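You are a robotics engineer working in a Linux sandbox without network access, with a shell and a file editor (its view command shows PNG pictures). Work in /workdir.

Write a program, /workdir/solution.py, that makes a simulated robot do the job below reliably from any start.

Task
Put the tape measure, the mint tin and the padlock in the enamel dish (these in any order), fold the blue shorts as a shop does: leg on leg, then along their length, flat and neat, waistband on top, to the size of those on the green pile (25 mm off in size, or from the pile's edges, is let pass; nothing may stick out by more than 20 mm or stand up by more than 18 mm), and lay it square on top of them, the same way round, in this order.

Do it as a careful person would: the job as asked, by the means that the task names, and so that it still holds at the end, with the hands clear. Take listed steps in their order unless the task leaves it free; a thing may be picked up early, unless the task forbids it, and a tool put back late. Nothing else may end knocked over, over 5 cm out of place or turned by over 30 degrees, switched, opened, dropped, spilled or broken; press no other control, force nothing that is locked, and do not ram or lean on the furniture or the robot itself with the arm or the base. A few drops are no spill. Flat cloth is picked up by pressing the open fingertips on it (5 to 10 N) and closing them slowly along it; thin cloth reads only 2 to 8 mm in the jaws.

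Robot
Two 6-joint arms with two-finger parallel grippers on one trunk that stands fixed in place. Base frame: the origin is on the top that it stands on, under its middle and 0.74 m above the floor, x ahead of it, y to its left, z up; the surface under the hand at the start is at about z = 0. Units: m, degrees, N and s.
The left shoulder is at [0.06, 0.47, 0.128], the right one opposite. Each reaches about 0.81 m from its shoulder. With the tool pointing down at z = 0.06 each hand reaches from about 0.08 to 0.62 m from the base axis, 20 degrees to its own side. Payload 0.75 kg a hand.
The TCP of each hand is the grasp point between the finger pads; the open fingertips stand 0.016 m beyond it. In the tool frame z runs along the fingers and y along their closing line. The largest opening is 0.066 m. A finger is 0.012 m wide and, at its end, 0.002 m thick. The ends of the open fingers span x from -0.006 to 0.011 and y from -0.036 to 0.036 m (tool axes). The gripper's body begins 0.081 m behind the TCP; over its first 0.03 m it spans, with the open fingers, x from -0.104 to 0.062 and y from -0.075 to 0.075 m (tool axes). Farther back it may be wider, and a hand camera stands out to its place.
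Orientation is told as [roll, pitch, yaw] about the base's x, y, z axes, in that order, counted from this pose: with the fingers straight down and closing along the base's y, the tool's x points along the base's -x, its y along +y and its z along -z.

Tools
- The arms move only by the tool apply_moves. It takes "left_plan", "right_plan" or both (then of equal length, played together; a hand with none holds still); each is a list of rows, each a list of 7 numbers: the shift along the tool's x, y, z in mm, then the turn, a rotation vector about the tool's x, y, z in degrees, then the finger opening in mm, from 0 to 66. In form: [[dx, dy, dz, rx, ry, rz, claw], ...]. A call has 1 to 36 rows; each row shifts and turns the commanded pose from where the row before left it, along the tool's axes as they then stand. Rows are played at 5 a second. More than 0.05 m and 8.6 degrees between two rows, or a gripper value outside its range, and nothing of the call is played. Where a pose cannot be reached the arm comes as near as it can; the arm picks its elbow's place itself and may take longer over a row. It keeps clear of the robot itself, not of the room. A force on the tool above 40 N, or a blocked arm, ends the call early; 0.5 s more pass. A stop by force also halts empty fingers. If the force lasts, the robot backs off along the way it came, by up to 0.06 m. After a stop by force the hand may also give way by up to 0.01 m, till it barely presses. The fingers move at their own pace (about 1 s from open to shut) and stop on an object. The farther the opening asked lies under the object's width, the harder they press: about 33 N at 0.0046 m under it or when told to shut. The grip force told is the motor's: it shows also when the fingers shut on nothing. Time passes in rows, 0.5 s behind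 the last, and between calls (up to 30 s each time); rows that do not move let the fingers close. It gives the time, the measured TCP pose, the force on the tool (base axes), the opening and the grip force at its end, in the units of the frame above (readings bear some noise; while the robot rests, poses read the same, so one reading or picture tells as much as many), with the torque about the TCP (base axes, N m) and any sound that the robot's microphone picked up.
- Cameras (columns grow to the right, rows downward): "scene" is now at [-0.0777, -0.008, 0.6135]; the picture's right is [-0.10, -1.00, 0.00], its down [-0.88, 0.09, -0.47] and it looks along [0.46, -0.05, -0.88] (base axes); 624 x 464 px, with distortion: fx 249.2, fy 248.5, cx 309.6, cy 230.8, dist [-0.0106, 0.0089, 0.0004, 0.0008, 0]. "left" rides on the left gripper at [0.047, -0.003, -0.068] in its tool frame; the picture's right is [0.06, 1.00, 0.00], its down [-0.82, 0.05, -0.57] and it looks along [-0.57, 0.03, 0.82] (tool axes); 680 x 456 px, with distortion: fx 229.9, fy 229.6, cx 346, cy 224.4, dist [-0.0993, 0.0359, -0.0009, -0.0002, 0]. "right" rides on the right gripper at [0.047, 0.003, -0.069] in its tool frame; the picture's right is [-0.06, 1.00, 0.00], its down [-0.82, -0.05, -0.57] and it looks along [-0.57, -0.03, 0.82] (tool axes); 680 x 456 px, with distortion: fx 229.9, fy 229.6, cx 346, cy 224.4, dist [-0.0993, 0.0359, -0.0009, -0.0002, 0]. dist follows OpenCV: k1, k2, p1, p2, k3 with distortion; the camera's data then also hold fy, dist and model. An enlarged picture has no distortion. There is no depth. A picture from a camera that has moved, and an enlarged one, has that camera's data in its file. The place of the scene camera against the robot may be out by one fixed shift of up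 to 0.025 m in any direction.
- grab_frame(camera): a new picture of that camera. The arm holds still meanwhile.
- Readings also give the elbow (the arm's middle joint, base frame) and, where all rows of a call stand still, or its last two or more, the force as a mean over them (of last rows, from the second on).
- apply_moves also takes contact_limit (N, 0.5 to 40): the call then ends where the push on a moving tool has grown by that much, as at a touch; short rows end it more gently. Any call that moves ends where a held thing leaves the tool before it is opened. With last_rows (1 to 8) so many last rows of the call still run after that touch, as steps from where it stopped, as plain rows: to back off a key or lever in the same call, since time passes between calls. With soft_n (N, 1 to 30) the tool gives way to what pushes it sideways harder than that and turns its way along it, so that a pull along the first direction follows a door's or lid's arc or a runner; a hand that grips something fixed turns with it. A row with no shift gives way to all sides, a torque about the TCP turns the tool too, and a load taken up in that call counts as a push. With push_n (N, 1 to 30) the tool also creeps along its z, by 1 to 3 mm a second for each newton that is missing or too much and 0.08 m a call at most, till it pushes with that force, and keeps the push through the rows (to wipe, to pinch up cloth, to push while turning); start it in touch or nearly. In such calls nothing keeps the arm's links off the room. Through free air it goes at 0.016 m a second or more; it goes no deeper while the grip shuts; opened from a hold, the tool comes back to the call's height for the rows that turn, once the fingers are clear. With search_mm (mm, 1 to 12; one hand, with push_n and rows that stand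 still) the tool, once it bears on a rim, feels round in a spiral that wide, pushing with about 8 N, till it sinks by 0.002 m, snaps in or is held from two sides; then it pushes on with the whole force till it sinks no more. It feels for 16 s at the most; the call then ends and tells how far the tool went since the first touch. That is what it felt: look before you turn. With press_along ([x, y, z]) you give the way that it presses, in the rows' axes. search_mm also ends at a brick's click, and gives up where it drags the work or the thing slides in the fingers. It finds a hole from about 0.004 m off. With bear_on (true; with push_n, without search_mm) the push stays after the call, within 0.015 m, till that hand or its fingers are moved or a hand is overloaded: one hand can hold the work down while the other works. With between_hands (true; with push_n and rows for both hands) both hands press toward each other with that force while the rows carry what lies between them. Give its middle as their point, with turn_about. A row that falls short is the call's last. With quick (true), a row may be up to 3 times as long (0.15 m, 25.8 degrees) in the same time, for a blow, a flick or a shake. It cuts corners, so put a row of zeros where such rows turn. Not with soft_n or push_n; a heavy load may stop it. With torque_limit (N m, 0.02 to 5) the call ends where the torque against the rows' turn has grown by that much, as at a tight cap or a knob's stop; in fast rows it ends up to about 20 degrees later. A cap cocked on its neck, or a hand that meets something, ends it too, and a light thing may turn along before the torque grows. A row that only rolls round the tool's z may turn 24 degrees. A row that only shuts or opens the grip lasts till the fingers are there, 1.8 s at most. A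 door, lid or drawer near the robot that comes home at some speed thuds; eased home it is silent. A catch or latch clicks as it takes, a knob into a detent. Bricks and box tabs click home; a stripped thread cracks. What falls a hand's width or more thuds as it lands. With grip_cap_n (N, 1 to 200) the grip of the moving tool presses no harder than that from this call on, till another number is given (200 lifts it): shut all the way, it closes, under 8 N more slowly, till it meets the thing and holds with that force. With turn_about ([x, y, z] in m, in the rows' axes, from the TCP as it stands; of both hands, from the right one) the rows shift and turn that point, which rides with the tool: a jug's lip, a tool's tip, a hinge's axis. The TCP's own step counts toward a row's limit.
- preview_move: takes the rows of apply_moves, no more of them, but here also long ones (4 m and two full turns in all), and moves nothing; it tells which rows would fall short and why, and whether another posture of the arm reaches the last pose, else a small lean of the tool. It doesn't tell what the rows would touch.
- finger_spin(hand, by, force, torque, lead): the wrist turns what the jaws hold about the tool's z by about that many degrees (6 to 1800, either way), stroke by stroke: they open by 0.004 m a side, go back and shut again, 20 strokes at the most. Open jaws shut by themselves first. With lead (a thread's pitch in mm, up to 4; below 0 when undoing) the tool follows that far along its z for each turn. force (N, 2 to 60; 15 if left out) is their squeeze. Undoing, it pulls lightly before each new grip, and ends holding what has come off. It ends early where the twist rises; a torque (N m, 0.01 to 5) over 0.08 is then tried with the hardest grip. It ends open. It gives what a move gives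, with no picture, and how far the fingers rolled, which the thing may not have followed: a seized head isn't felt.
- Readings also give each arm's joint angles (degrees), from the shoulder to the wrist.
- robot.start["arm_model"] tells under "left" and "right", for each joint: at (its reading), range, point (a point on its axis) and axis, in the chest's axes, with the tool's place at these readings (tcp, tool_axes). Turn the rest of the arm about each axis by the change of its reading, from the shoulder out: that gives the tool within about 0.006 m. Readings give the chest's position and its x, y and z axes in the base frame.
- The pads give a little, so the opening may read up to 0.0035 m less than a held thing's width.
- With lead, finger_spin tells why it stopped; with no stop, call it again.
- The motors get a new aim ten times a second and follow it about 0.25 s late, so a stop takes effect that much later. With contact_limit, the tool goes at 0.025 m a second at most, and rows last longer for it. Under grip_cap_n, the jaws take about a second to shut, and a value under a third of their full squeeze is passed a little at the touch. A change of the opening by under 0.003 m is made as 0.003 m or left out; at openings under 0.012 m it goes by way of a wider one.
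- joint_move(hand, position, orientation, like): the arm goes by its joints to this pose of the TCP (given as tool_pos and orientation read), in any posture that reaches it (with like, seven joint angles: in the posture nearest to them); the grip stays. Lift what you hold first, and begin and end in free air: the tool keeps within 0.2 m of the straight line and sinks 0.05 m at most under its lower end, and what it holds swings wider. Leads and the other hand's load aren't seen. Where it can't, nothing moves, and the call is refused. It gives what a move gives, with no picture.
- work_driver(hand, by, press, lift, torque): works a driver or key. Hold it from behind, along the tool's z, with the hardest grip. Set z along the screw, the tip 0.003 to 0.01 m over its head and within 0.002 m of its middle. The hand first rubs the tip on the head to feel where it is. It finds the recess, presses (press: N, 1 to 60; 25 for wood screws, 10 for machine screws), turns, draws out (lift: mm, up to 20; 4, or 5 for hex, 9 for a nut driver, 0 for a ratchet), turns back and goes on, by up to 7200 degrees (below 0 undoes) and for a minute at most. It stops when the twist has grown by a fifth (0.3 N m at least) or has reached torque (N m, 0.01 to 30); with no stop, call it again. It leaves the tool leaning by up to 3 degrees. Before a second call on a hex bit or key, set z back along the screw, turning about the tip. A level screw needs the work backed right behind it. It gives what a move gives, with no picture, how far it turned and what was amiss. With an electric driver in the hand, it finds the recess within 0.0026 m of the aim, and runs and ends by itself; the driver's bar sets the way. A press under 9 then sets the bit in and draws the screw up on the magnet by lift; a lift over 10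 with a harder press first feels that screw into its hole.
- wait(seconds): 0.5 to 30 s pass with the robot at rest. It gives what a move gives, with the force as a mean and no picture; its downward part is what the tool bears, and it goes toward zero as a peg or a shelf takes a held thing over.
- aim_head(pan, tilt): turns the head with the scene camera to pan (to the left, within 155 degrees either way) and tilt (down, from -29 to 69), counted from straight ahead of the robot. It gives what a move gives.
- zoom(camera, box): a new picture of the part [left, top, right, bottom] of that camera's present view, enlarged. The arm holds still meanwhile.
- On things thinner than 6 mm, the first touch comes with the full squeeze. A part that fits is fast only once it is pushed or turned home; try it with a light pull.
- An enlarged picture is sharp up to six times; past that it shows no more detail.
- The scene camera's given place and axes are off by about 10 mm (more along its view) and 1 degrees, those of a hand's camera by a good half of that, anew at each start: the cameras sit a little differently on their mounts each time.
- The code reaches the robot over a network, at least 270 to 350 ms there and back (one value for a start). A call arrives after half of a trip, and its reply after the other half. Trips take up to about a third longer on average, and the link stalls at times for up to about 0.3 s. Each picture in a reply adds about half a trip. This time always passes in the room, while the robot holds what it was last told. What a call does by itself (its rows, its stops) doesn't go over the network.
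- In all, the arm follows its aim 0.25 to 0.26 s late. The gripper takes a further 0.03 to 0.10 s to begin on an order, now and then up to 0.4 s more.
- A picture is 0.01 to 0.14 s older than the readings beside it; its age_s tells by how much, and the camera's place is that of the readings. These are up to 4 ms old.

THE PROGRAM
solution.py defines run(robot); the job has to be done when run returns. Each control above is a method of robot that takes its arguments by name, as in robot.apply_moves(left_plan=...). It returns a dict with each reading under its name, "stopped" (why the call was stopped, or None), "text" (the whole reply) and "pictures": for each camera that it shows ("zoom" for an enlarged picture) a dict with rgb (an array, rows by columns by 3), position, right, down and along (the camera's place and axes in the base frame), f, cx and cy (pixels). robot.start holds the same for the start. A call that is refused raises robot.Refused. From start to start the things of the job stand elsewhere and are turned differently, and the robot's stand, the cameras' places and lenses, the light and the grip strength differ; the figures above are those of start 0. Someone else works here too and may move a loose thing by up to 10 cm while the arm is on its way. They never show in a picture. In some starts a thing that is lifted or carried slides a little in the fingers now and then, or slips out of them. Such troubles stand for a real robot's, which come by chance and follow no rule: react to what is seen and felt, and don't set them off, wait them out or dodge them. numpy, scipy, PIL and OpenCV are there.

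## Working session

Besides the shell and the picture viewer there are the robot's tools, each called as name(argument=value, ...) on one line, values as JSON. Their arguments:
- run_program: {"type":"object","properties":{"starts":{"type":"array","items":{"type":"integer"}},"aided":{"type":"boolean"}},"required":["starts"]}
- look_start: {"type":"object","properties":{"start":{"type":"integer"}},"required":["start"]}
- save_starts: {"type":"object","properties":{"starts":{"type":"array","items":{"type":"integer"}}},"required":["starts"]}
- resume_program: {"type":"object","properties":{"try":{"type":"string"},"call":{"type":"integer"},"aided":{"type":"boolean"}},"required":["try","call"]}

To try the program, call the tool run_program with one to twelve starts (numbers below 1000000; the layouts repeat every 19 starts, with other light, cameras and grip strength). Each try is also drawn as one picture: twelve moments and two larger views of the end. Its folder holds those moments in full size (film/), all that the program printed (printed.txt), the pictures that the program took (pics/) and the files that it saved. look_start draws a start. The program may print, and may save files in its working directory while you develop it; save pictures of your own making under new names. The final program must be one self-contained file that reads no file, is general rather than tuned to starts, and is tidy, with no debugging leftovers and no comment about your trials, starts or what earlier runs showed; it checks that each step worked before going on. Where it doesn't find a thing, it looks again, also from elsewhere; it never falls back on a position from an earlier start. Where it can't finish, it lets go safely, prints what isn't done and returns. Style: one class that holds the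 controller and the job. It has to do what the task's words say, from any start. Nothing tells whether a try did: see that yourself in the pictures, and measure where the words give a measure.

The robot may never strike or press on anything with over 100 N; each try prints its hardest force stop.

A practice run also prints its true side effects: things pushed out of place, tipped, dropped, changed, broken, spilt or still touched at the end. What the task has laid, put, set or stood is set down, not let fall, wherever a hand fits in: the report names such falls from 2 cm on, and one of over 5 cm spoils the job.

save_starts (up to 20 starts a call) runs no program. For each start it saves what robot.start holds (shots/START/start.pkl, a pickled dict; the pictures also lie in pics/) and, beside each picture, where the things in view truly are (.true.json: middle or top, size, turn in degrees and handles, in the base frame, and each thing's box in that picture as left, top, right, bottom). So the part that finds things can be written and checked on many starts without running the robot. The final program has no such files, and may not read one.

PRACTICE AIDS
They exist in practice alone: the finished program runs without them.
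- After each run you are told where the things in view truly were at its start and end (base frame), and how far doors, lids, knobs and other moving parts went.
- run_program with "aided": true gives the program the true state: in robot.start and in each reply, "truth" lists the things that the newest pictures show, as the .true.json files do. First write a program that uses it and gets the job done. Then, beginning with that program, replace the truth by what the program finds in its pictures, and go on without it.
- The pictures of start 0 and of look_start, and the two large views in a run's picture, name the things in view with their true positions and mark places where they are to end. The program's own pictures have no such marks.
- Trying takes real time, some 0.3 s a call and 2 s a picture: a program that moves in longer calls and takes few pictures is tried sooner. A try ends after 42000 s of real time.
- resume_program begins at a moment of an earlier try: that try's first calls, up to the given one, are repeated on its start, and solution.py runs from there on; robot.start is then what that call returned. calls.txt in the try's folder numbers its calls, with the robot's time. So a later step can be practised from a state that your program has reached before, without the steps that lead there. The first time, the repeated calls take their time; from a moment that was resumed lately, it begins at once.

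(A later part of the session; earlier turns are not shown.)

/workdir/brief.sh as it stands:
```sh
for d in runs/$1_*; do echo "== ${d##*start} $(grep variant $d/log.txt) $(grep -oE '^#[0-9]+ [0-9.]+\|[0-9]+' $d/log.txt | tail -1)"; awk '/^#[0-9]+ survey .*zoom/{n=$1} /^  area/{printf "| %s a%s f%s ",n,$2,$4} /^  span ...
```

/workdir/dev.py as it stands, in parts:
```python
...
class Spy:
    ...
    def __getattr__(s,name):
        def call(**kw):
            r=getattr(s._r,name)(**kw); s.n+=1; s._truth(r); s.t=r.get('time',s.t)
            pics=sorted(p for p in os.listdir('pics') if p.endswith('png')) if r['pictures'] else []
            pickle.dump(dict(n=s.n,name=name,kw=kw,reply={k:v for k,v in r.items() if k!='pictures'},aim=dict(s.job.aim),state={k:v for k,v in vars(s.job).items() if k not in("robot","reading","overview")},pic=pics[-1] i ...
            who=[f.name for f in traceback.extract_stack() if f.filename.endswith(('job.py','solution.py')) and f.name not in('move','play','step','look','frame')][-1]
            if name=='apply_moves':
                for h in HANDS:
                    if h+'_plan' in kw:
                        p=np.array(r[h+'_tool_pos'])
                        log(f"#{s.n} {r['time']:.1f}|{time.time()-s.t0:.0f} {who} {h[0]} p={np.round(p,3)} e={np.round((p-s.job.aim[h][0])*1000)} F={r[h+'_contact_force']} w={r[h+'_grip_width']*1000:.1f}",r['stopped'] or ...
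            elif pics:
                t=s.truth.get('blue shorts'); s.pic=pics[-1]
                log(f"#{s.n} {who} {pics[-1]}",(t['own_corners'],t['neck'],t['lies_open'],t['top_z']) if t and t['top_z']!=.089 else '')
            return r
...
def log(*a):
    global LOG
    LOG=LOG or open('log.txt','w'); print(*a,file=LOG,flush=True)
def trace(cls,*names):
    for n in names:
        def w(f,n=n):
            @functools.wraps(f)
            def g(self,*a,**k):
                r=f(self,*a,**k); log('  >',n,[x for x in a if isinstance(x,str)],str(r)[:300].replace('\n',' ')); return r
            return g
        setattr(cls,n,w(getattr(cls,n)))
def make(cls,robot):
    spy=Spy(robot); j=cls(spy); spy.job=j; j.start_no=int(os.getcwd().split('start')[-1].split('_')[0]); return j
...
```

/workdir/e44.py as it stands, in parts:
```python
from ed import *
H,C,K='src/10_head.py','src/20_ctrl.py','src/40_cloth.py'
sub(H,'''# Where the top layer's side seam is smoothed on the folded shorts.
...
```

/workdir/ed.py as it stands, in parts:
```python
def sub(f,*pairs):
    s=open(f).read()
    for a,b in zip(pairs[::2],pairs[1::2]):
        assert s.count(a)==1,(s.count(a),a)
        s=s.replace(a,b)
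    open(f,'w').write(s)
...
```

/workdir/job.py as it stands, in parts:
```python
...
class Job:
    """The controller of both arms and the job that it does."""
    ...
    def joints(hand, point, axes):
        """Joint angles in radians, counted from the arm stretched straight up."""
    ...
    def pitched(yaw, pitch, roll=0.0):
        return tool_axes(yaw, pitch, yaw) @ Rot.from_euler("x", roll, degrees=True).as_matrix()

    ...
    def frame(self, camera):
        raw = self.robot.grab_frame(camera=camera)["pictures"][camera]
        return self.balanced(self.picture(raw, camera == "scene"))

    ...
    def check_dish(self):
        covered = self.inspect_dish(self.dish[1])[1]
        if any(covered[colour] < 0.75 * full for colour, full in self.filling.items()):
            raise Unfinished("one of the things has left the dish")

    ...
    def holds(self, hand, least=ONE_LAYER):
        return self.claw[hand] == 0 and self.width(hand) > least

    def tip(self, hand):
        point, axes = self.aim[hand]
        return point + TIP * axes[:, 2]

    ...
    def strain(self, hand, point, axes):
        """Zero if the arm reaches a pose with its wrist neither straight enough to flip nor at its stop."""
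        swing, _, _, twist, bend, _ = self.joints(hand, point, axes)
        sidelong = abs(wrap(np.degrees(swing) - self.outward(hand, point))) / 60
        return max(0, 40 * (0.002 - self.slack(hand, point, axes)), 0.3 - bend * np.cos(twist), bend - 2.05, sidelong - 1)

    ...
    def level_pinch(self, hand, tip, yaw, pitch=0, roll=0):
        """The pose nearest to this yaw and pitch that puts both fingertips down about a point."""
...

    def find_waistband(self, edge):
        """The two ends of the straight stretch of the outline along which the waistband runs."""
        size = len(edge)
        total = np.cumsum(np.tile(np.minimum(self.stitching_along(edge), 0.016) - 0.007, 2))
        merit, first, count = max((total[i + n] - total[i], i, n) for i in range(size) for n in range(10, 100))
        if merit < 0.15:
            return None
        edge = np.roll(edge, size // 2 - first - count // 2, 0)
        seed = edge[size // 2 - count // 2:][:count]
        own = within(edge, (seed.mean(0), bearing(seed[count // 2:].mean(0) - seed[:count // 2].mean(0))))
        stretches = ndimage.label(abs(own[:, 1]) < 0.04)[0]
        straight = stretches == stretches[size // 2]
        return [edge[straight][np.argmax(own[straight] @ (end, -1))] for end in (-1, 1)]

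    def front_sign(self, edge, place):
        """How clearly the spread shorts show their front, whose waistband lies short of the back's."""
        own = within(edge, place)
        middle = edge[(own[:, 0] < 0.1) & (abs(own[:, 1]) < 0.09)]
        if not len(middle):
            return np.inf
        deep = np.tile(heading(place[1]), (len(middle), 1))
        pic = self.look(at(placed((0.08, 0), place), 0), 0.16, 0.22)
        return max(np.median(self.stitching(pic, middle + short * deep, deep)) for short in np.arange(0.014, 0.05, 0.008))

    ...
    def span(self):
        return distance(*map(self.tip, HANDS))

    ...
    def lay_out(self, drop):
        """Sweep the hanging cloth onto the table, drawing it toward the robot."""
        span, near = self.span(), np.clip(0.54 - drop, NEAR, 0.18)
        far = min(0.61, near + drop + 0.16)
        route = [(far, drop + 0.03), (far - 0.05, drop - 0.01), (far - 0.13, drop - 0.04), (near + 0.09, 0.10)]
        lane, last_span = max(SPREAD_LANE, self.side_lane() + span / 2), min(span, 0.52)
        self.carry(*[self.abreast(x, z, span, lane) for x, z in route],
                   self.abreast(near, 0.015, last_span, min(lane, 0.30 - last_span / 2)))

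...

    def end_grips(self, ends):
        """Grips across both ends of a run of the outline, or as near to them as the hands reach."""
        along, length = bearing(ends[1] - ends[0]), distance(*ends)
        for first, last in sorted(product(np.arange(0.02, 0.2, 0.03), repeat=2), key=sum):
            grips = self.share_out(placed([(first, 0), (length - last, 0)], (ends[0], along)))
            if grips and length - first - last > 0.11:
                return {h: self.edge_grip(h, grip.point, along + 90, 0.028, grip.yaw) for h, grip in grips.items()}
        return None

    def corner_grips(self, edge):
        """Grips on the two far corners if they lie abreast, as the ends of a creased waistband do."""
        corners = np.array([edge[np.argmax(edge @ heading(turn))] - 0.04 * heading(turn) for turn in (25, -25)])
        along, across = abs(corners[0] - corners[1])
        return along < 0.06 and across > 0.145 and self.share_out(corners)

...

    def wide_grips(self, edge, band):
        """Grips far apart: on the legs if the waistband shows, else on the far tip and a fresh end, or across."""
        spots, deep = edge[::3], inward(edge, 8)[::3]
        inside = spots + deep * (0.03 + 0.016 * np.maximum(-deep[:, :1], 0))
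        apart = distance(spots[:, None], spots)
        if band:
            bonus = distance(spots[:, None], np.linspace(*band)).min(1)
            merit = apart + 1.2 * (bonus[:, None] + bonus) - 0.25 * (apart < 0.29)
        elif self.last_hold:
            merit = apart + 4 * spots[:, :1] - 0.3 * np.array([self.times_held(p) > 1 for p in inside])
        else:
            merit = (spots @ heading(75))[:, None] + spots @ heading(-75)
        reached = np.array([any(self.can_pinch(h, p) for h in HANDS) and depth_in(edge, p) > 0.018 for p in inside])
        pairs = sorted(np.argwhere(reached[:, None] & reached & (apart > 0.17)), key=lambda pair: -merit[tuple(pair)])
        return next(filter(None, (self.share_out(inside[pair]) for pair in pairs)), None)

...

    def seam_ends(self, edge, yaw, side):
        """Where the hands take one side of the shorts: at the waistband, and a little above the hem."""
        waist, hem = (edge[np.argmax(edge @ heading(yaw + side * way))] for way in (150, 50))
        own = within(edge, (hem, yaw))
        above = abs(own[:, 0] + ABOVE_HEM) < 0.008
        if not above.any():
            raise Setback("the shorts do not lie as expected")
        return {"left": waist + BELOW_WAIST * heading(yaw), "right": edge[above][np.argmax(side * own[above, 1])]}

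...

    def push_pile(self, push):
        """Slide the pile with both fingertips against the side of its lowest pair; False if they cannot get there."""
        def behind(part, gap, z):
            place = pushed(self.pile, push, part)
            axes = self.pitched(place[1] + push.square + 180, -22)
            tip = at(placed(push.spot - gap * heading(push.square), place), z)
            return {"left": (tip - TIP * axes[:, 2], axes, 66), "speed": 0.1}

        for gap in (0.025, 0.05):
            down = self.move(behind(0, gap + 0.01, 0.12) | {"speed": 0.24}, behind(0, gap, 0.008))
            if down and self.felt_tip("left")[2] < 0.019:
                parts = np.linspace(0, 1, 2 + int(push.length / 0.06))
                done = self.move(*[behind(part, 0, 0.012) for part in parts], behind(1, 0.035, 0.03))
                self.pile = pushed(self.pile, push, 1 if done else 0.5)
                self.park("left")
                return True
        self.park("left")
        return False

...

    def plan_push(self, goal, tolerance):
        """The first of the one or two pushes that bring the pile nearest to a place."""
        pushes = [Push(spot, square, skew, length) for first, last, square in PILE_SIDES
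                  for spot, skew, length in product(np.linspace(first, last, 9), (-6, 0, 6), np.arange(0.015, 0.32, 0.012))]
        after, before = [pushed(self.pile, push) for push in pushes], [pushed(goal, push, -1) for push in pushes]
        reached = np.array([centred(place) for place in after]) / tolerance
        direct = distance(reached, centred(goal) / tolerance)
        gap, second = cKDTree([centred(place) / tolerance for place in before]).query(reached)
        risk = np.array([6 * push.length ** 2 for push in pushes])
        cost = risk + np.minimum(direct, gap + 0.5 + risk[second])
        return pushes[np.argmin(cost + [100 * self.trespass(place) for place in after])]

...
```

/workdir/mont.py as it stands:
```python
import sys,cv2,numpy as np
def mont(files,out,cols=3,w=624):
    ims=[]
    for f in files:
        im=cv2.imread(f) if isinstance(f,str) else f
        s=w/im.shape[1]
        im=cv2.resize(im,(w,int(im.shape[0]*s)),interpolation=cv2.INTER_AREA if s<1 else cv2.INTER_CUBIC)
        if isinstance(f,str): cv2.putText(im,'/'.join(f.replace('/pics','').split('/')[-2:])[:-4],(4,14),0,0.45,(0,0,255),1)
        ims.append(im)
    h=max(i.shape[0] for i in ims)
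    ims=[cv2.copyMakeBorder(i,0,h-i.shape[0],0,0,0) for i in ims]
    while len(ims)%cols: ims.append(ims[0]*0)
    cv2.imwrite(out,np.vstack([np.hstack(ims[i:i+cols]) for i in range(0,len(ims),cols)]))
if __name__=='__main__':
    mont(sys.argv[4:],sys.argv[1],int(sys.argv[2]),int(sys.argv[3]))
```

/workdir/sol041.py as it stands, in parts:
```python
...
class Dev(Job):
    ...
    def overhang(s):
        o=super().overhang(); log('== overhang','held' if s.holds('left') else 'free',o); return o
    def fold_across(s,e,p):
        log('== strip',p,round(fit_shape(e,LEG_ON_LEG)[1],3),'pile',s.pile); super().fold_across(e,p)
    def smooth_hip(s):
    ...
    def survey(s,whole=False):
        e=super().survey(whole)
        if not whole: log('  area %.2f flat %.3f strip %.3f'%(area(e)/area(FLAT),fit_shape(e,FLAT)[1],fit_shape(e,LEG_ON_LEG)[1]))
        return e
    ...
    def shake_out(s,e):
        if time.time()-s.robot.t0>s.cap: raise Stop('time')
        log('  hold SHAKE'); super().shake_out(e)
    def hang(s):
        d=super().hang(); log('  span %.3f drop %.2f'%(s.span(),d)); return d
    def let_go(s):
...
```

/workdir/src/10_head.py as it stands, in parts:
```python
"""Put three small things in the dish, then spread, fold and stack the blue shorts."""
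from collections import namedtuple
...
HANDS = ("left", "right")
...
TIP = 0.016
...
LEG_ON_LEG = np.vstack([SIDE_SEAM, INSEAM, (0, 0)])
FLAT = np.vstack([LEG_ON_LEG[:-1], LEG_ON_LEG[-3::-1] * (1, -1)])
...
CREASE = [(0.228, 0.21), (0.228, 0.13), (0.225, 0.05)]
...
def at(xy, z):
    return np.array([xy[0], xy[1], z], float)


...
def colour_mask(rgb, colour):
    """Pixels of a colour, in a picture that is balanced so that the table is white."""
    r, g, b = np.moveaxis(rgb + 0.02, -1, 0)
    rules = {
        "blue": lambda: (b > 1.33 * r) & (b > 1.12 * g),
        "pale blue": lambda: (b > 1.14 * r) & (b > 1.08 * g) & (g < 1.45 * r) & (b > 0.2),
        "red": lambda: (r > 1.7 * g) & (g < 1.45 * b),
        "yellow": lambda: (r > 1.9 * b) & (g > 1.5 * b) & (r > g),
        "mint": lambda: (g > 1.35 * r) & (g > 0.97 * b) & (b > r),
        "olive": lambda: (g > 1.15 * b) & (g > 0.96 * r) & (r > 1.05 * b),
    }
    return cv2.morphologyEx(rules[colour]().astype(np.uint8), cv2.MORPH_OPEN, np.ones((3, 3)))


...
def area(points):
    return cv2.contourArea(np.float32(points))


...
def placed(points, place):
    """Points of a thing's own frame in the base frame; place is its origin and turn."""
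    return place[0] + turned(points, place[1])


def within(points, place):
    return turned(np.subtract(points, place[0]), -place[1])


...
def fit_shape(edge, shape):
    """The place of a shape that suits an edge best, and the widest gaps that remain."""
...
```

View /workdir/v/a.png

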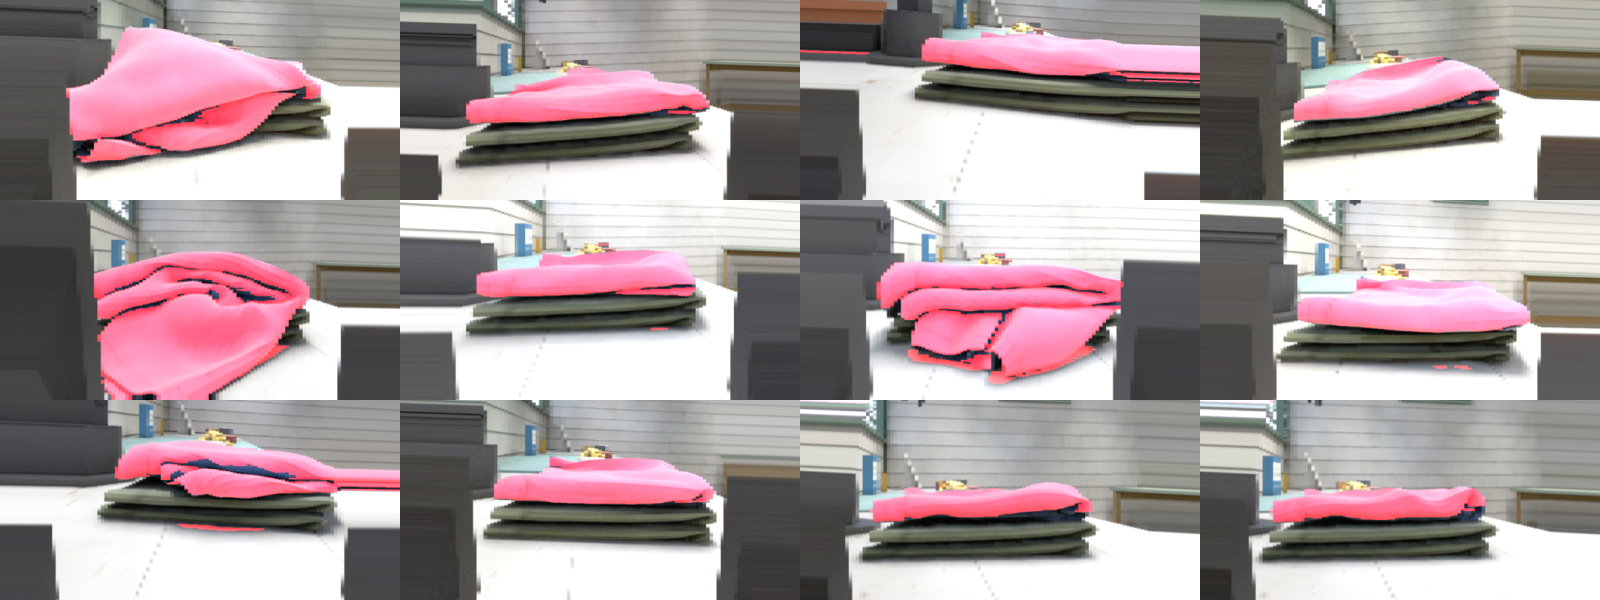

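```bash
cd /workdir; export OMP_NUM_THREADS=1; python3 - <<'EOF'
from ed import *
sub('src/10_head.py','(g < 1.45 * r) & (b > 0.2)','(g - r < 0.92 * (b - g)) & (b > 0.2)')
EOF
sh build.sh; python3 t_h2.py 042 043; cat > sol044.py <<'EOF'
import sys; sys.path.insert(0,'/workdir')
from dev import *
import job
class Stop(Exception): pass
class Dev(Job):
    cap=5200
    def overhang(s):
        o=super().overhang(); log('== overhang','held' if s.holds('left') else 'free',o); return o
    def fold_across(s,e,p):
        log('== strip',p,round(fit_shape(e,LEG_ON_LEG)[1],3),'pile',s.pile); super().fold_across(e,p)
    def dab(s,tip,*a):
        s.frame('scene'); log('== dab top before',s.robot.truth['blue shorts']['top_z'] if s.robot.truth else None,within(tip[:2],s.pile)); super().dab(tip,*a)
    def stack_height(s):
        h=super().stack_height(); log('== height %.4f'%h); return h
    def stack(s):
        super().stack(); log('== accepted True')
    def survey(s,whole=False):
        e=super().survey(whole)
        if not whole: log('  area %.2f flat %.3f strip %.3f'%(area(e)/area(FLAT),fit_shape(e,FLAT)[1],fit_shape(e,LEG_ON_LEG)[1]))
        return e
    def spread(s,*a,**k):
        if time.time()-s.robot.t0>s.cap: raise Stop('time')
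        super().spread(*a,**k); log('  hold',s.last_hold,[t for _,t in s.laid])
    def shake_out(s,e):
        if time.time()-s.robot.t0>s.cap: raise Stop('time')
        log('  hold SHAKE'); super().shake_out(e)
    def hang(s):
        d=super().hang(); log('  span %.3f drop %.2f'%(s.span(),d)); return d
    def let_go(s):
        if sys.exc_info()[1]: log('  setback',sys.exc_info()[1])
        super().let_go()
trace(Dev,'find_waistband','wide_grips','end_grips','corner_grips','seam_ends','plan_push','side_lane','front_sign','push_pile')
def run(robot,cls=Dev):
    j=make(cls,robot)
    try:
        try: j.run()
        except Stop as e: log('STOP',e); print('STOP',e); j.check_dish()
    except Exception: log(traceback.format_exc()); print(traceback.format_exc()[-300:])
EOF
sed -i "s/if f.filename.endswith(('job.py','solution.py')) and f.name not in('move','play','step','look','frame')/if f.filename.endswith(('job.py','solution.py')) and f.name not in('move','play','step','look','frame','enlarged')/" dev.py
cp sol044.py solution.py
python3 - <<'EOF'
import numpy as np
from job import *
class R: start={h+k:v for h in HANDS for k,v in {'_tool_pos':[.3,0,.3],'_orientation':[0,0,0],'_grip_width':.066}.items()}
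j=Job(R)
for pile in [((.186,.198),-10),((.22,.23),-19),((.24,.2),0),((.15,.2),-19),((.26,.26),-15)]:
    pile=(np.array(pile[0]),pile[1]); tip,axes=at(placed((.133,-.32),pile),.018),j.pitched(pile[1]+90,27); p=tip-TIP*axes[:,2]
    print(tip.round(3),np.degrees(j.joints('right',p,axes)).round(),j.strain('right',p,axes),[np.degrees(j.joints('left',*j.level_pinch('left',at(s,.052),pile[1]))).round() for s in placed(CREASE,pile)][2])
EOF
```

```text
042 194 true 0.069 seen 0.0688 u 0.19 cam 0.068
043 194 true 0.067 seen 0.0656 u 0.03 cam 0.068
[ 0.261 -0.14   0.018] [ 52.  16. 119.  32.  24. -55.] 0 [-36.  33.  80.  -0.  67. -26.]
[ 0.242 -0.116  0.018] [ 60.  17. 118.  15.  19. -24.] 0 [-34.  38.  72.  -0.  70. -15.]
[ 0.373 -0.12   0.018] [ 39.  32.  95.  33.  41. -74.] 0 [-29.  36.  75.  -0.  69. -29.]
[ 0.172 -0.146  0.018] [ 71.   8. 130.  -0.  16.   0.] 0.026274605368354964 [-43.  32.  82.   0.  66. -24.]
[ 0.306 -0.084  0.018] [ 53.  26. 104.  22.  27. -40.] 0 [-27.  40.  68.   0.  72. -12.]
```

run_program(starts=[199,200,201,202,203,204,205,206,207,208,209,210], aided=true)

```text
start 199: the program ran to its end; ended at 489 s after 281 calls; force stops 0; side effects: none; picture: runs/044_start199/film.png
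truly, at the start (base frame, m): tape measure middle [0.457, -0.23, 0.01], turned -102.0 degrees; pocket dish top [0.361, -0.381, 0.004], turned 11.0 degrees; mint tin middle [0.54, -0.255, 0.009], turned 156.0 degrees; padlock middle [0.446, -0.079, 0.008], turned 19.0 degrees; blue shorts middle [0.312, 0.116, 0.029], its own corners (two of the hem, then the upper outer ends) [[0.37, 0.04, 0.008], [0.404, 0.152, 0.001], [0.244, 0.151, 0.002], [0.32, 0.017, 0.005]], the middle of its top edge [0.219, 0.048, 0.002], 20% lying open; enamel dish middle [0.361, -0.381, 0.013], turned 11.0 degrees
truly, at the end (base frame, m): tape measure middle [0.381, -0.347, 0.014], turned -80.0 degrees; pocket dish top [0.361, -0.381, 0.004], turned 11.0 degrees; mint tin middle [0.371, -0.421, 0.013], turned -169.0 degrees; padlock middle [0.331, -0.355, 0.012], turned 11.0 degrees; blue shorts middle [0.256, 0.017, 0.012], its own corners (two of the hem, then the upper outer ends) [[0.441, -0.028, 0.024], [0.268, 0.299, 0.005], [0.34, 0.109, 0.001], [0.302, -0.101, 0.001]], the middle of its top edge [0.342, -0.04, 0.002], 40% lying open; folded green shorts middle [0.364, 0.584, 0.024], turned 94.0 degrees; folded green shorts middle [0.368, 0.59, 0.008], turned 93.0 degrees; enamel dish middle [0.361, -0.381, 0.013], turned 11.0 degrees
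Looking at the shorts again: they do not lie flat on the pile.
Looking at the shorts again: they do not lie leg on leg.
STOP time

start 200: the program ran to its end; ended at 640 s after 314 calls; force stops 0; side effects: none; picture: runs/044_start200/film.png
truly, at the start (base frame, m): tape measure middle [0.528, -0.382, 0.01], turned 67.0 degrees; pocket dish top [0.392, -0.389, 0.004], turned 81.0 degrees; mint tin middle [0.421, -0.15, 0.009], turned -42.0 degrees; padlock middle [0.548, -0.252, 0.008], turned 18.0 degrees; blue shorts middle [0.404, 0.053, 0.029], its own corners (two of the hem, then the upper outer ends) [[0.456, -0.026, 0.008], [0.499, 0.083, 0.001], [0.339, 0.094, 0.002], [0.405, -0.046, 0.005]], the middle of its top edge [0.306, -0.007, 0.002], 20% lying open; folded green shorts middle [0.362, 0.445, 0.024], turned 70.0 degrees; folded green shorts middle [0.361, 0.442, 0.008], turned 68.0 degrees; enamel dish middle [0.392, -0.389, 0.013], turned 81.0 degrees
truly, at the end (base frame, m): tape measure middle [0.368, -0.36, 0.014], turned 171.0 degrees; pocket dish top [0.394, -0.389, 0.004], turned 81.0 degrees; mint tin middle [0.436, -0.393, 0.013], turned -97.0 degrees; padlock middle [0.363, -0.411, 0.012], turned 84.0 degrees; blue shorts middle [0.392, 0.406, 0.043], its own corners (two of the hem, then the upper outer ends) [[0.421, 0.564, 0.051], [0.417, 0.569, 0.038], [0.291, 0.512, 0.037], [0.249, 0.49, 0.031]], the middle of its top edge [0.226, 0.363, 0.052], 30% lying open; enamel dish middle [0.394, -0.389, 0.013], turned 81.0 degrees; folded green shorts middle [0.378, 0.437, 0.024], turned 67.0 degrees; folded green shorts middle [0.375, 0.43, 0.008], turned 66.0 degrees
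Looking at the shorts again: the cloth slipped.

start 201: the program ran to its end; ended at 550 s after 267 calls; force stops 0; side effects: none; picture: runs/044_start201/film.png
truly, at the start (base frame, m): tape measure middle [0.53, -0.176, 0.01], turned -29.0 degrees; pocket dish top [0.31, -0.36, 0.004], turned 90.0 degrees; mint tin middle [0.398, -0.163, 0.009], turned 122.0 degrees; padlock middle [0.507, -0.384, 0.008], turned 34.0 degrees; blue shorts middle [0.385, 0.028, 0.029], its own corners (two of the hem, then the upper outer ends) [[0.414, -0.062, 0.008], [0.484, 0.031, 0.001], [0.333, 0.085, 0.002], [0.359, -0.067, 0.005]], the middle of its top edge [0.274, -0.003, 0.002], 20% lying open; enamel dish middle [0.31, -0.36, 0.013], turned 90.0 degrees
truly, at the end (base frame, m): tape measure middle [0.283, -0.337, 0.014], turned 0.0 degrees; pocket dish top [0.311, -0.36, 0.004], turned 90.0 degrees; mint tin middle [0.35, -0.356, 0.013], turned 93.0 degrees; padlock middle [0.285, -0.385, 0.012], turned 96.0 degrees; blue shorts middle [0.347, 0.076, 0.007], its own corners (two of the hem, then the upper outer ends) [[0.604, -0.06, 0.015], [0.574, 0.282, 0.017], [0.133, 0.2, 0.026], [0.131, -0.057, 0.001]], the middle of its top edge [0.126, 0.124, 0.004], 72% lying open; folded green shorts middle [0.348, 0.501, 0.024], turned 93.0 degrees; folded green shorts middle [0.353, 0.507, 0.008], turned 92.0 degrees; enamel dish middle [0.311, -0.36, 0.013], turned 90.0 degrees; clay flower pot middle [-0.11, 0.62, 0.05], turned 90.0 degrees
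Looking at the shorts again: the cloth slipped.
Looking at the shorts again: the way to the cloth was blocked.
STOP time

start 202: the program ran to its end; ended at 599 s after 319 calls; force stops 0; side effects: none; picture: runs/044_start202/film.png
truly, at the start (base frame, m): tape measure middle [0.527, -0.387, 0.01], turned 129.0 degrees; pocket dish top [0.334, -0.347, 0.004], turned -180.0 degrees; mint tin middle [0.544, -0.277, 0.009], turned 85.0 degrees; padlock middle [0.386, -0.176, 0.008], turned 41.0 degrees; blue shorts middle [0.279, 0.11, 0.029], its own corners (two of the hem, then the upper outer ends) [[0.351, 0.048, 0.008], [0.362, 0.165, 0.001], [0.205, 0.131, 0.002], [0.307, 0.015, 0.005]], the middle of its top edge [0.201, 0.026, 0.002], 20% lying open; enamel dish middle [0.334, -0.347, 0.013], turned -180.0 degrees
truly, at the end (base frame, m): tape measure middle [0.36, -0.314, 0.014], turned 90.0 degrees; pocket dish top [0.334, -0.347, 0.004], turned -180.0 degrees; mint tin middle [0.335, -0.389, 0.013], turned 1.0 degrees; padlock middle [0.309, -0.32, 0.012], turned 0.0 degrees; blue shorts middle [0.35, 0.456, 0.043], its own corners (two of the hem, then the upper outer ends) [[0.246, 0.605, 0.036], [0.242, 0.592, 0.054], [0.206, 0.464, 0.04], [0.203, 0.476, 0.05]], the middle of its top edge [0.242, 0.294, 0.042], 30% lying open; folded green shorts middle [0.335, 0.469, 0.024], turned 106.0 degrees; folded green shorts middle [0.342, 0.467, 0.008], turned 105.0 degrees; enamel dish middle [0.334, -0.347, 0.013], turned -180.0 degrees
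Looking at the shorts again: the way to the cloth was blocked.
Looking at the shorts again: the way to the cloth was blocked.
Looking at the shorts again: the way to the cloth was blocked.
Looking at the shorts again: the cloth slipped.

start 203: the program ran to its end; ended at 593 s after 315 calls; force stops 0; side effects: none; picture: runs/044_start203/film.png
truly, at the start (base frame, m): tape measure middle [0.498, -0.328, 0.01], turned -109.0 degrees; pocket dish top [0.26, -0.36, 0.004], turned 90.0 degrees; mint tin middle [0.267, -0.472, 0.009], turned 22.0 degrees; padlock middle [0.418, -0.266, 0.008], turned 136.0 degrees; blue shorts middle [0.337, 0.066, 0.029], its own corners (two of the hem, then the upper outer ends) [[0.393, -0.011, 0.008], [0.43, 0.1, 0.001], [0.27, 0.103, 0.002], [0.343, -0.033, 0.005]], the middle of its top edge [0.242, 0.001, 0.002], 20% lying open; folded green shorts middle [0.335, 0.487, 0.024], turned 108.0 degrees; folded green shorts middle [0.342, 0.489, 0.008], turned 105.0 degrees; enamel dish middle [0.26, -0.36, 0.013], turned 90.0 degrees
truly, at the end (base frame, m): tape measure middle [0.24, -0.329, 0.014], turned -3.0 degrees; pocket dish top [0.265, -0.359, 0.004], turned 90.0 degrees; mint tin middle [0.308, -0.357, 0.013], turned 93.0 degrees; padlock middle [0.233, -0.387, 0.012], turned 94.0 degrees; blue shorts middle [0.293, 0.093, 0.009], its own corners (two of the hem, then the upper outer ends) [[0.105, -0.103, 0.025], [0.161, 0.314, 0.037], [0.456, 0.32, 0.017], [0.512, -0.039, 0.011]], the middle of its top edge [0.493, 0.139, 0.002], 58% lying open; folded green shorts middle [0.349, 0.49, 0.024], turned 110.0 degrees; folded green shorts middle [0.36, 0.487, 0.008], turned 109.0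 degrees; enamel dish middle [0.265, -0.359, 0.013], turned 90.0 degrees
Looking at the shorts again: they do not lie square on the pile.
Looking at the shorts again: they do not lie leg on leg.
STOP time

start 204: the program ran to its end; ended at 414 s after 226 calls; force stops 0; side effects: none; picture: runs/044_start204/film.png
truly, at the start (base frame, m): tape measure middle [0.496, -0.394, 0.01], turned 89.0 degrees; pocket dish top [0.26, -0.31, 0.004], turned 90.0 degrees; mint tin middle [0.413, -0.193, 0.009], turned 94.0 degrees; padlock middle [0.419, -0.362, 0.008], turned 104.0 degrees; blue shorts middle [0.225, 0.079, 0.029], its own corners (two of the hem, then the upper outer ends) [[0.305, 0.028, 0.008], [0.298, 0.145, 0.001], [0.148, 0.088, 0.002], [0.267, -0.011, 0.005]], the middle of its top edge [0.16, -0.017, 0.002], 20% lying open; folded green shorts middle [0.36, 0.544, 0.024], turned 92.0 degrees; folded green shorts middle [0.366, 0.557, 0.008], turned 90.0 degrees; enamel dish middle [0.26, -0.31, 0.013], turned 90.0 degrees
truly, at the end (base frame, m): tape measure middle [0.238, -0.292, 0.014], turned 179.0 degrees; pocket dish top [0.264, -0.31, 0.004], turned 90.0 degrees; mint tin middle [0.305, -0.308, 0.013], turned 89.0 degrees; padlock middle [0.237, -0.337, 0.012], turned 90.0 degrees; blue shorts middle [0.372, 0.526, 0.043], its own corners (two of the hem, then the upper outer ends) [[0.313, 0.681, 0.033], [0.299, 0.693, 0.044], [0.242, 0.586, 0.039], [0.235, 0.567, 0.056]], the middle of its top edge [0.233, 0.415, 0.034], 29% lying open; folded green shorts middle [0.365, 0.549, 0.024], turned 89.0 degrees; folded green shorts middle [0.373, 0.556, 0.008], turned 89.0 degrees; enamel dish middle [0.264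, -0.31, 0.013], turned 90.0 degrees

start 205: the program ran to its end; ended at 384 s after 206 calls; force stops 0; side effects: none; picture: runs/044_start205/film.png
truly, at the start (base frame, m): tape measure middle [0.462, -0.444, 0.01], turned -65.0 degrees; pocket dish top [0.31, -0.31, 0.004], turned 90.0 degrees; mint tin middle [0.593, -0.2, 0.009], turned 30.0 degrees; padlock middle [0.44, -0.085, 0.008], turned -83.0 degrees; blue shorts middle [0.324, 0.136, 0.029], its own corners (two of the hem, then the upper outer ends) [[0.406, 0.088, 0.008], [0.395, 0.205, 0.001], [0.247, 0.142, 0.002], [0.369, 0.048, 0.005]], the middle of its top edge [0.263, 0.038, 0.002], 20% lying open; enamel dish middle [0.31, -0.31, 0.013], turned 90.0 degrees
truly, at the end (base frame, m): tape measure middle [0.282, -0.29, 0.014], turned -3.0 degrees; pocket dish top [0.31, -0.31, 0.004], turned 90.0 degrees; mint tin middle [0.352, -0.317, 0.013], turned 91.0 degrees; padlock middle [0.282, -0.338, 0.012], turned 92.0 degrees; blue shorts middle [0.351, 0.427, 0.043], its own corners (two of the hem, then the upper outer ends) [[0.269, 0.571, 0.033], [0.243, 0.577, 0.041], [0.201, 0.446, 0.041], [0.205, 0.46, 0.06]], the middle of its top edge [0.226, 0.275, 0.038], 30% lying open; folded green shorts middle [0.332, 0.44, 0.024], turned 101.0 degrees; folded green shorts middle [0.336, 0.442, 0.008], turned 101.0 degrees; enamel dish middle [0.31, -0.31, 0.013], turned 90.0 degrees; clay flower pot middle [-0.11, 0.67, 0.05], turned 90.0 degrees

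start 206: the program ran to its end; ended at 429 s after 241 calls; force stops 0; side effects: none; picture: runs/044_start206/film.png
truly, at the start (base frame, m): tape measure middle [0.518, -0.326, 0.01], turned 97.0 degrees; pocket dish top [0.26, -0.31, 0.004], turned 90.0 degrees; mint tin middle [0.334, -0.116, 0.009], turned 34.0 degrees; padlock middle [0.406, -0.401, 0.008], turned 139.0 degrees; blue shorts middle [0.282, 0.111, 0.029], its own corners (two of the hem, then the upper outer ends) [[0.35, 0.045, 0.008], [0.368, 0.161, 0.001], [0.209, 0.136, 0.002], [0.304, 0.015, 0.005]], the middle of its top edge [0.199, 0.031, 0.002], 20% lying open; folded green shorts middle [0.344, 0.532, 0.024], turned 87.0 degrees; enamel dish middle [0.26, -0.31, 0.013], turned 90.0 degrees; folded green shorts middle [0.353, 0.541, 0.008], turned 84.0 degrees
truly, at the end (base frame, m): tape measure middle [0.227, -0.285, 0.014], turned 173.0 degrees; pocket dish top [0.26, -0.31, 0.004], turned 90.0 degrees; mint tin middle [0.301, -0.309, 0.013], turned 84.0 degrees; padlock middle [0.228, -0.334, 0.012], turned 87.0 degrees; blue shorts middle [0.371, 0.503, 0.042], its own corners (two of the hem, then the upper outer ends) [[0.334, 0.661, 0.033], [0.328, 0.678, 0.053], [0.241, 0.584, 0.049], [0.248, 0.582, 0.054]], the middle of its top edge [0.202, 0.411, 0.04], 30% lying open; folded green shorts middle [0.366, 0.526, 0.024], turned 81.0 degrees; folded green shorts middle [0.37, 0.525, 0.008], turned 79.0 degrees; enamel dish middle [0.26, -0.31, 0.013], turned 90.0 degrees

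start 207: the program ran to its end; ended at 536 s after 243 calls; force stops 0; side effects: none; picture: runs/044_start207/film.png
truly, at the start (base frame, m): tape measure middle [0.579, -0.341, 0.01], turned 109.0 degrees; pocket dish top [0.31, -0.36, 0.004], turned 90.0 degrees; mint tin middle [0.445, -0.302, 0.009], turned 28.0 degrees; padlock middle [0.578, -0.243, 0.008], turned -159.0 degrees; blue shorts middle [0.386, 0.064, 0.029], its own corners (two of the hem, then the upper outer ends) [[0.452, -0.005, 0.008], [0.474, 0.11, 0.001], [0.315, 0.092, 0.002], [0.404, -0.033, 0.005]], the middle of its top edge [0.3, -0.013, 0.002], 20% lying open; folded green shorts middle [0.331, 0.466, 0.024], turned 101.0 degrees; folded green shorts middle [0.334, 0.473, 0.008], turned 98.0 degrees; enamel dish middle [0.31, -0.36, 0.013], turned 90.0 degrees
truly, at the end (base frame, m): tape measure middle [0.278, -0.338, 0.014], turned 177.0 degrees; pocket dish top [0.31, -0.361, 0.004], turned 90.0 degrees; mint tin middle [0.352, -0.362, 0.013], turned 89.0 degrees; padlock middle [0.281, -0.387, 0.012], turned 90.0 degrees; blue shorts middle [0.273, 0.06, 0.013], its own corners (two of the hem, then the upper outer ends) [[0.127, -0.164, 0.032], [0.19, 0.183, 0.002], [0.477, 0.139, 0.012], [0.471, -0.063, 0.01]], the middle of its top edge [0.424, 0.055, 0.004], 57% lying open; folded green shorts middle [0.327, 0.46, 0.024], turned 97.0 degrees; folded green shorts middle [0.331, 0.46, 0.008], turned 96.0 degrees; enamel dish middle [0.31, -0.361, 0.013], turned 90.0 degrees
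STOP time

start 208: the program ran to its end; ended at 425 s after 230 calls; force stops 0; side effects: none; picture: runs/044_start208/film.png
truly, at the start (base frame, m): tape measure middle [0.589, -0.346, 0.01], turned 68.0 degrees; pocket dish top [0.31, -0.36, 0.004], turned 90.0 degrees; mint tin middle [0.475, -0.236, 0.009], turned 104.0 degrees; padlock middle [0.589, -0.203, 0.008], turned 75.0 degrees; blue shorts middle [0.289, 0.009, 0.029], its own corners (two of the hem, then the upper outer ends) [[0.356, -0.059, 0.008], [0.376, 0.057, 0.001], [0.217, 0.036, 0.002], [0.309, -0.088, 0.005]], the middle of its top edge [0.204, -0.07, 0.002], 20% lying open; folded green shorts middle [0.328, 0.453, 0.024], turned 103.0 degrees; folded green shorts middle [0.33, 0.459, 0.008], turned 100.0 degrees; enamel dish middle [0.31, -0.36, 0.013], turned 90.0 degrees
truly, at the end (base frame, m): tape measure middle [0.282, -0.338, 0.014], turned 178.0 degrees; pocket dish top [0.313, -0.364, 0.004], turned 90.0 degrees; mint tin middle [0.353, -0.359, 0.013], turned 87.0 degrees; padlock middle [0.278, -0.389, 0.012], turned 87.0 degrees; blue shorts middle [0.354, 0.429, 0.043], its own corners (two of the hem, then the upper outer ends) [[0.284, 0.56, 0.033], [0.287, 0.6, 0.037], [0.196, 0.43, 0.042], [0.206, 0.442, 0.064]], the middle of its top edge [0.235, 0.268, 0.041], 31% lying open; enamel dish middle [0.313, -0.364, 0.013], turned 90.0 degrees; folded green shorts middle [0.332, 0.449, 0.024], turned 101.0 degrees; folded green shorts middle [0.336, 0.449, 0.008], turned 101.0 degrees; clay flower pot middle [-0.11, 0.62, 0.05], turned 90.0 degrees

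start 209: the program ran to its end; ended at 481 s after 264 calls; force stops 0; side effects: none; picture: runs/044_start209/film.png
truly, at the start (base frame, m): tape measure middle [0.599, -0.27, 0.01], turned 73.0 degrees; pocket dish top [0.31, -0.36, 0.004], turned 90.0 degrees; mint tin middle [0.535, -0.19, 0.009], turned -136.0 degrees; padlock middle [0.454, -0.405, 0.008], turned -123.0 degrees; blue shorts middle [0.348, 0.095, 0.029], its own corners (two of the hem, then the upper outer ends) [[0.425, 0.04, 0.008], [0.425, 0.157, 0.001], [0.272, 0.11, 0.002], [0.384, 0.003, 0.005]], the middle of its top edge [0.278, 0.004, 0.002], 20% lying open; enamel dish middle [0.31, -0.36, 0.013], turned 90.0 degrees
truly, at the end (base frame, m): tape measure middle [0.282, -0.338, 0.014], turned -178.0 degrees; pocket dish top [0.311, -0.36, 0.004], turned 90.0 degrees; mint tin middle [0.352, -0.362, 0.013], turned -88.0 degrees; padlock middle [0.282, -0.386, 0.012], turned 93.0 degrees; blue shorts middle [0.446, 0.481, 0.042], its own corners (two of the hem, then the upper outer ends) [[0.369, 0.632, 0.033], [0.361, 0.656, 0.041], [0.295, 0.51, 0.042], [0.305, 0.509, 0.054]], the middle of its top edge [0.324, 0.338, 0.034], 30% lying open; enamel dish middle [0.311, -0.36, 0.013], turned 90.0 degrees; folded green shorts middle [0.429, 0.503, 0.024], turned 100.0 degrees; folded green shorts middle [0.433, 0.505, 0.008], turned 98.0 degrees; clay flower pot middle [-0.11, 0.62, 0.05], turned 90.0 degrees

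start 210: the program ran to its end; ended at 401 s after 218 calls; force stops 0; side effects: none; picture: runs/044_start210/film.png
truly, at the start (base frame, m): tape measure middle [0.492, -0.327, 0.01], turned -167.0 degrees; pocket dish top [0.327, -0.295, 0.004], turned -171.0 degrees; mint tin middle [0.533, -0.205, 0.009], turned 61.0 degrees; padlock middle [0.35, -0.138, 0.008], turned -84.0 degrees; blue shorts middle [0.358, 0.049, 0.029], its own corners (two of the hem, then the upper outer ends) [[0.432, -0.01, 0.008], [0.439, 0.107, 0.001], [0.283, 0.068, 0.002], [0.389, -0.045, 0.005]], the middle of its top edge [0.283, -0.038, 0.002], 20% lying open; folded green shorts middle [0.35, 0.453, 0.024], turned 108.0 degrees; folded green shorts middle [0.357, 0.455, 0.008], turned 105.0 degrees; enamel dish middle [0.327, -0.295, 0.013], turned -171.0 degrees
truly, at the end (base frame, m): tape measure middle [0.344, -0.262, 0.014], turned -173.0 degrees; pocket dish top [0.325, -0.296, 0.004], turned -171.0 degrees; mint tin middle [0.335, -0.337, 0.013], turned 7.0 degrees; padlock middle [0.296, -0.266, 0.012], turned 5.0 degrees; blue shorts middle [0.372, 0.446, 0.041], its own corners (two of the hem, then the upper outer ends) [[0.304, 0.586, 0.033], [0.294, 0.624, 0.036], [0.212, 0.459, 0.053], [0.221, 0.474, 0.062]], the middle of its top edge [0.234, 0.299, 0.044], 32% lying open; folded green shorts middle [0.353, 0.46, 0.024], turned 98.0 degrees; folded green shorts middle [0.354, 0.464, 0.008], turned 97.0 degrees; enamel dish middle [0.325, -0.296, 0.013], turned -171.0 degrees
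```

```bash
cd /workdir; export OMP_NUM_THREADS=1; sh brief.sh 044; for d in runs/044_*; do echo "${d##*start} $(grep -E '== (dab|height)' $d/log.txt | awk '/dab/{printf "%s ",$5} /height/{printf "H%s | ",$3}')"; done; python3 t_h2.py 044
```

```text
== 199  #274 484.3|5418
| #78 a.21 f.260 s.241 d.40 any | #93 a.46 f.179 s.328 d.47 waist | #119 a.92 f.028 front.030 | #138 a.44 f.276 | #154 a.44 f.276  held [-.0075  .0043  .0286 -.0131] held [-.0129 -.0003  .0252 -.0066] free [-.0123  .0058  .0141 -.011 ] free [-.0126  .0047  .0133 -.011 ]!do-not | #233 a.32 f.217 !do-not | #244 a.09 f.229 SHAKE any | #257 a.32 f.271 s.318 d.26 legs | #273 a.40 f.238 !- 
== 200  #309 634.5|5833
| #87 a.22 f.234 !cloth-slipped | #101 a.27 f.243 s.297 d.47 legs | #115 a.49 f.207 s.414 d.41 legs | #132 a.56 f.154 s.329 d.47 waist | #156 a.87 f.031 front.011 s.305 d.47 across | #169 a.57 f.169 s.305 d.47 waist | #187 a.87 f.038 front.009 s.309 d.47 across | #200 a.58 f.158 s.325 d.47 waist | #218 a.92 f.025 front.028 | #234 a.48 f.261 | #247 a.48 f.260  held [ .0176 -.0024  .0276 -.0107] held [ .0044 -.0035  .0356 -.0165] free [ .0044 -.0007  .0183 -.0165] ACC True 
== 201  #262 544.7|5465
| #92 a.22 f.228 !cloth-slipped | #110 a.25 f.241 s.307 d.41 any | #122 a.46 f.254 !way-to | #131 a.46 f.254 s.424 d.38 legs | #145 a.52 f.225 s.427 d.35 legs | #160 a.53 f.215 s.428 d.33 legs | #176 a.51 f.210 s.447 d.32 legs | #191 a.51 f.159 SHAKE any | #205 a.23 f.239 s.310 d.44 any | #217 a.55 f.163 s.445 d.41 any | #233 a.49 f.167 s.344 d.47 waist | #255 a.73 f.101 !- 
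== 202  #314 594.1|5481
| #77 a.21 f.247 s.216 d.40 any | #89 a.38 f.251 s.346 d.47 any | #104 a.62 f.232 !way-to | #115 a.62 f.232 !way-to | #126 a.62 f.232 !way-to | #137 a.62 f.232 SHAKE | #148 a.28 f.274 s.413 d.30 any | #163 a.50 f.150 s.555 d.47 any | #179 a.67 f.184 s.317 d.47 !cloth-slipped | #198 a.65 f.088 s.554 d.39 legs | #215 a.65 f.177 s.346 d.47 waist | #237 a.96 f.013 front.033 | #253 a.49 f.250 | #266 a.49 f.250  held [-.0028 -.0121  .0127  .0025] free [-.0028 -.0089  .0039  .002 ] ACC True 
== 203  #310 587.9|5504
| #108 a.22 f.258 s.237 d.43 any | #122 a.44 f.196 s.483 d.36 legs | #139 a.61 f.152 s.330 d.47 waist | #164 a.96 f.018 front.032 | #180 a.48 f.250 | #193 a.48 f.250  held [ .0121 -.02    .017   .0027] held [ .0093 -.0122  .0217 -.0086] free [ .0086  .0021  .0183 -.0124]!do-not | #239 a.33 f.204 !do-not | #249 a.34 f.235 SHAKE any | #263 a.27 f.232 s.364 d.47 any | #276 a.64 f.169 s.512 d.42 legs | #293 a.62 f.172 !- 
== 204  #221 409.1|3913
| #77 a.21 f.234 s.207 d.45 any | #89 a.47 f.215 s.529 d.27 legs | #106 a.55 f.178 s.361 d.47 waist | #128 a.95 f.018 front.031 | #147 a.46 f.266 | #162 a.47 f.266  held [ .0004  .0048 -.0008 -.0197] held [-.0084 -.0065  .0009 -.0127] free [-.0079 -.0063 -.0022 -.0134] ACC True 
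== 205  #201 378.5|3245
| #87 a.21 f.245 s.486 d.41 any | #102 a.58 f.188 s.292 d.47 waist | #124 a.96 f.021 front.030 | #140 a.48 f.256 | #153 a.48 f.256  held [-.002  -.0101  .012   .    ] free [-.0032 -.0126  .0038 -.001 ] ACC True 
== 206  #236 424.2|4718
| #77 a.21 f.256 s.288 d.36 any | #90 a.36 f.231 s.350 d.24 legs | #105 a.38 f.215 s.378 d.26 legs | #120 a.41 f.205 s.409 d.27 legs | #135 a.50 f.170 s.341 d.47 waist | #156 a.94 f.021 front.030 | #175 a.48 f.256 | #188 a.48 f.256  held [-.0029 -.0067 -.0047 -.0108] free [-.0027 -.0035 -.0013 -.0127] ACC True 
== 207  #238 530.9|5608
| #77 a.22 f.261 s.299 d.41 any | #90 a.38 f.209 s.514 d.47 any | #106 a.55 f.137 s.430 d.32 any | #122 a.39 f.207 s.535 d.43 waist | #140 a.49 f.158 s.520 d.43 legs | #152 a.40 f.240 s.313 d.35 any | #167 a.37 f.210 s.283 d.47 waist | #189 a.40 f.188 SHAKE any | #200 a.22 f.219 s.334 d.47 any | #213 a.50 f.162 s.409 d.45 legs | #231 a.60 f.153 !- 
== 208  #225 419.8|4078
| #87 a.21 f.262 s.221 d.39 any | #99 a.38 f.221 s.491 d.41 legs | #116 a.62 f.167 s.320 d.47 waist | #138 a.91 f.035 front.031 | #154 a.48 f.267 | #168 a.48 f.267  held [ .008   .0091  .0085 -.0094] held [ .0036  .0052  .0132 -.0082] free [ .0033  .0024  .006  -.0067] ACC True 
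== 209  #259 476.4|4605
| #101 a.22 f.257 s.210 d.45 any | #113 a.39 f.252 s.337 d.27 legs | #128 a.43 f.212 s.534 d.39 legs | #145 a.66 f.169 s.354 d.47 waist | #168 a.95 f.018 front.032 | #187 a.49 f.255 | #200 a.49 f.255  held [-.0009 -.0052  .015   .0116] held [-.0035 -.0004  .0154  .0066] free [-.0053  .003   .0137  .0049] ACC True 
== 210  #213 396.2|3833
| #77 a.22 f.254 s.290 d.43 any | #90 a.43 f.233 s.508 d.35 legs | #107 a.64 f.155 s.330 d.47 waist | #131 a.95 f.018 front.030 | #147 a.50 f.255 | #160 a.50 f.255  held [ .0011 -.0054  .0133  .0068] free [ .0009 -.0043  .0083  .004 ] ACC True 
199 0.073 0.071 0.072 0.073 0.072 0.073 H0.0726 | 0.07 0.071 0.072 0.072 0.071 0.072 H0.0726 | 
200 0.073 0.073 0.072 0.068 0.067 0.064 H0.0674 | 
201 
202 0.072 0.069 0.067 0.067 0.067 0.067 H0.0691 | 
203 0.072 0.067 0.064 0.065 0.062 0.065 
204 0.071 0.071 0.071 0.071 0.07 0.068 H0.0653 | 
205 0.07 0.068 0.069 0.071 0.069 0.07 H0.0684 | 
206 0.064 0.064 0.063 0.066 0.064 0.064 H0.0626 | 
207 
208 0.07 0.068 0.067 0.066 0.066 0.064 H0.0658 | 
209 0.07 0.068 0.069 0.068 0.069 0.07 H0.0706 | 
210 0.07 0.068 0.065 0.066 0.063 0.064 H0.0634 | 
044 199 true 0.07 seen 0.0726 u 0.25 cam 0.071
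044 199 true 0.071 seen 0.0726 u 0.25 cam 0.069
044 200 true 0.065 seen 0.0674 u 0.08 cam 0.067
044 202 true 0.067 seen 0.0691 u 0.11 cam 0.070
044 204 true 0.067 seen 0.0653 u 0.25 cam 0.070
044 205 true 0.066 seen 0.0684 u 0.15 cam 0.068
044 206 true 0.062 seen 0.0626 u 0.15 cam 0.069
044 208 true 0.064 seen 0.0658 u 0.15 cam 0.070
044 209 true 0.068 seen 0.0706 u 0.26 cam 0.068
044 210 true 0.064 seen 0.0634 u 0.03 cam 0.069
```

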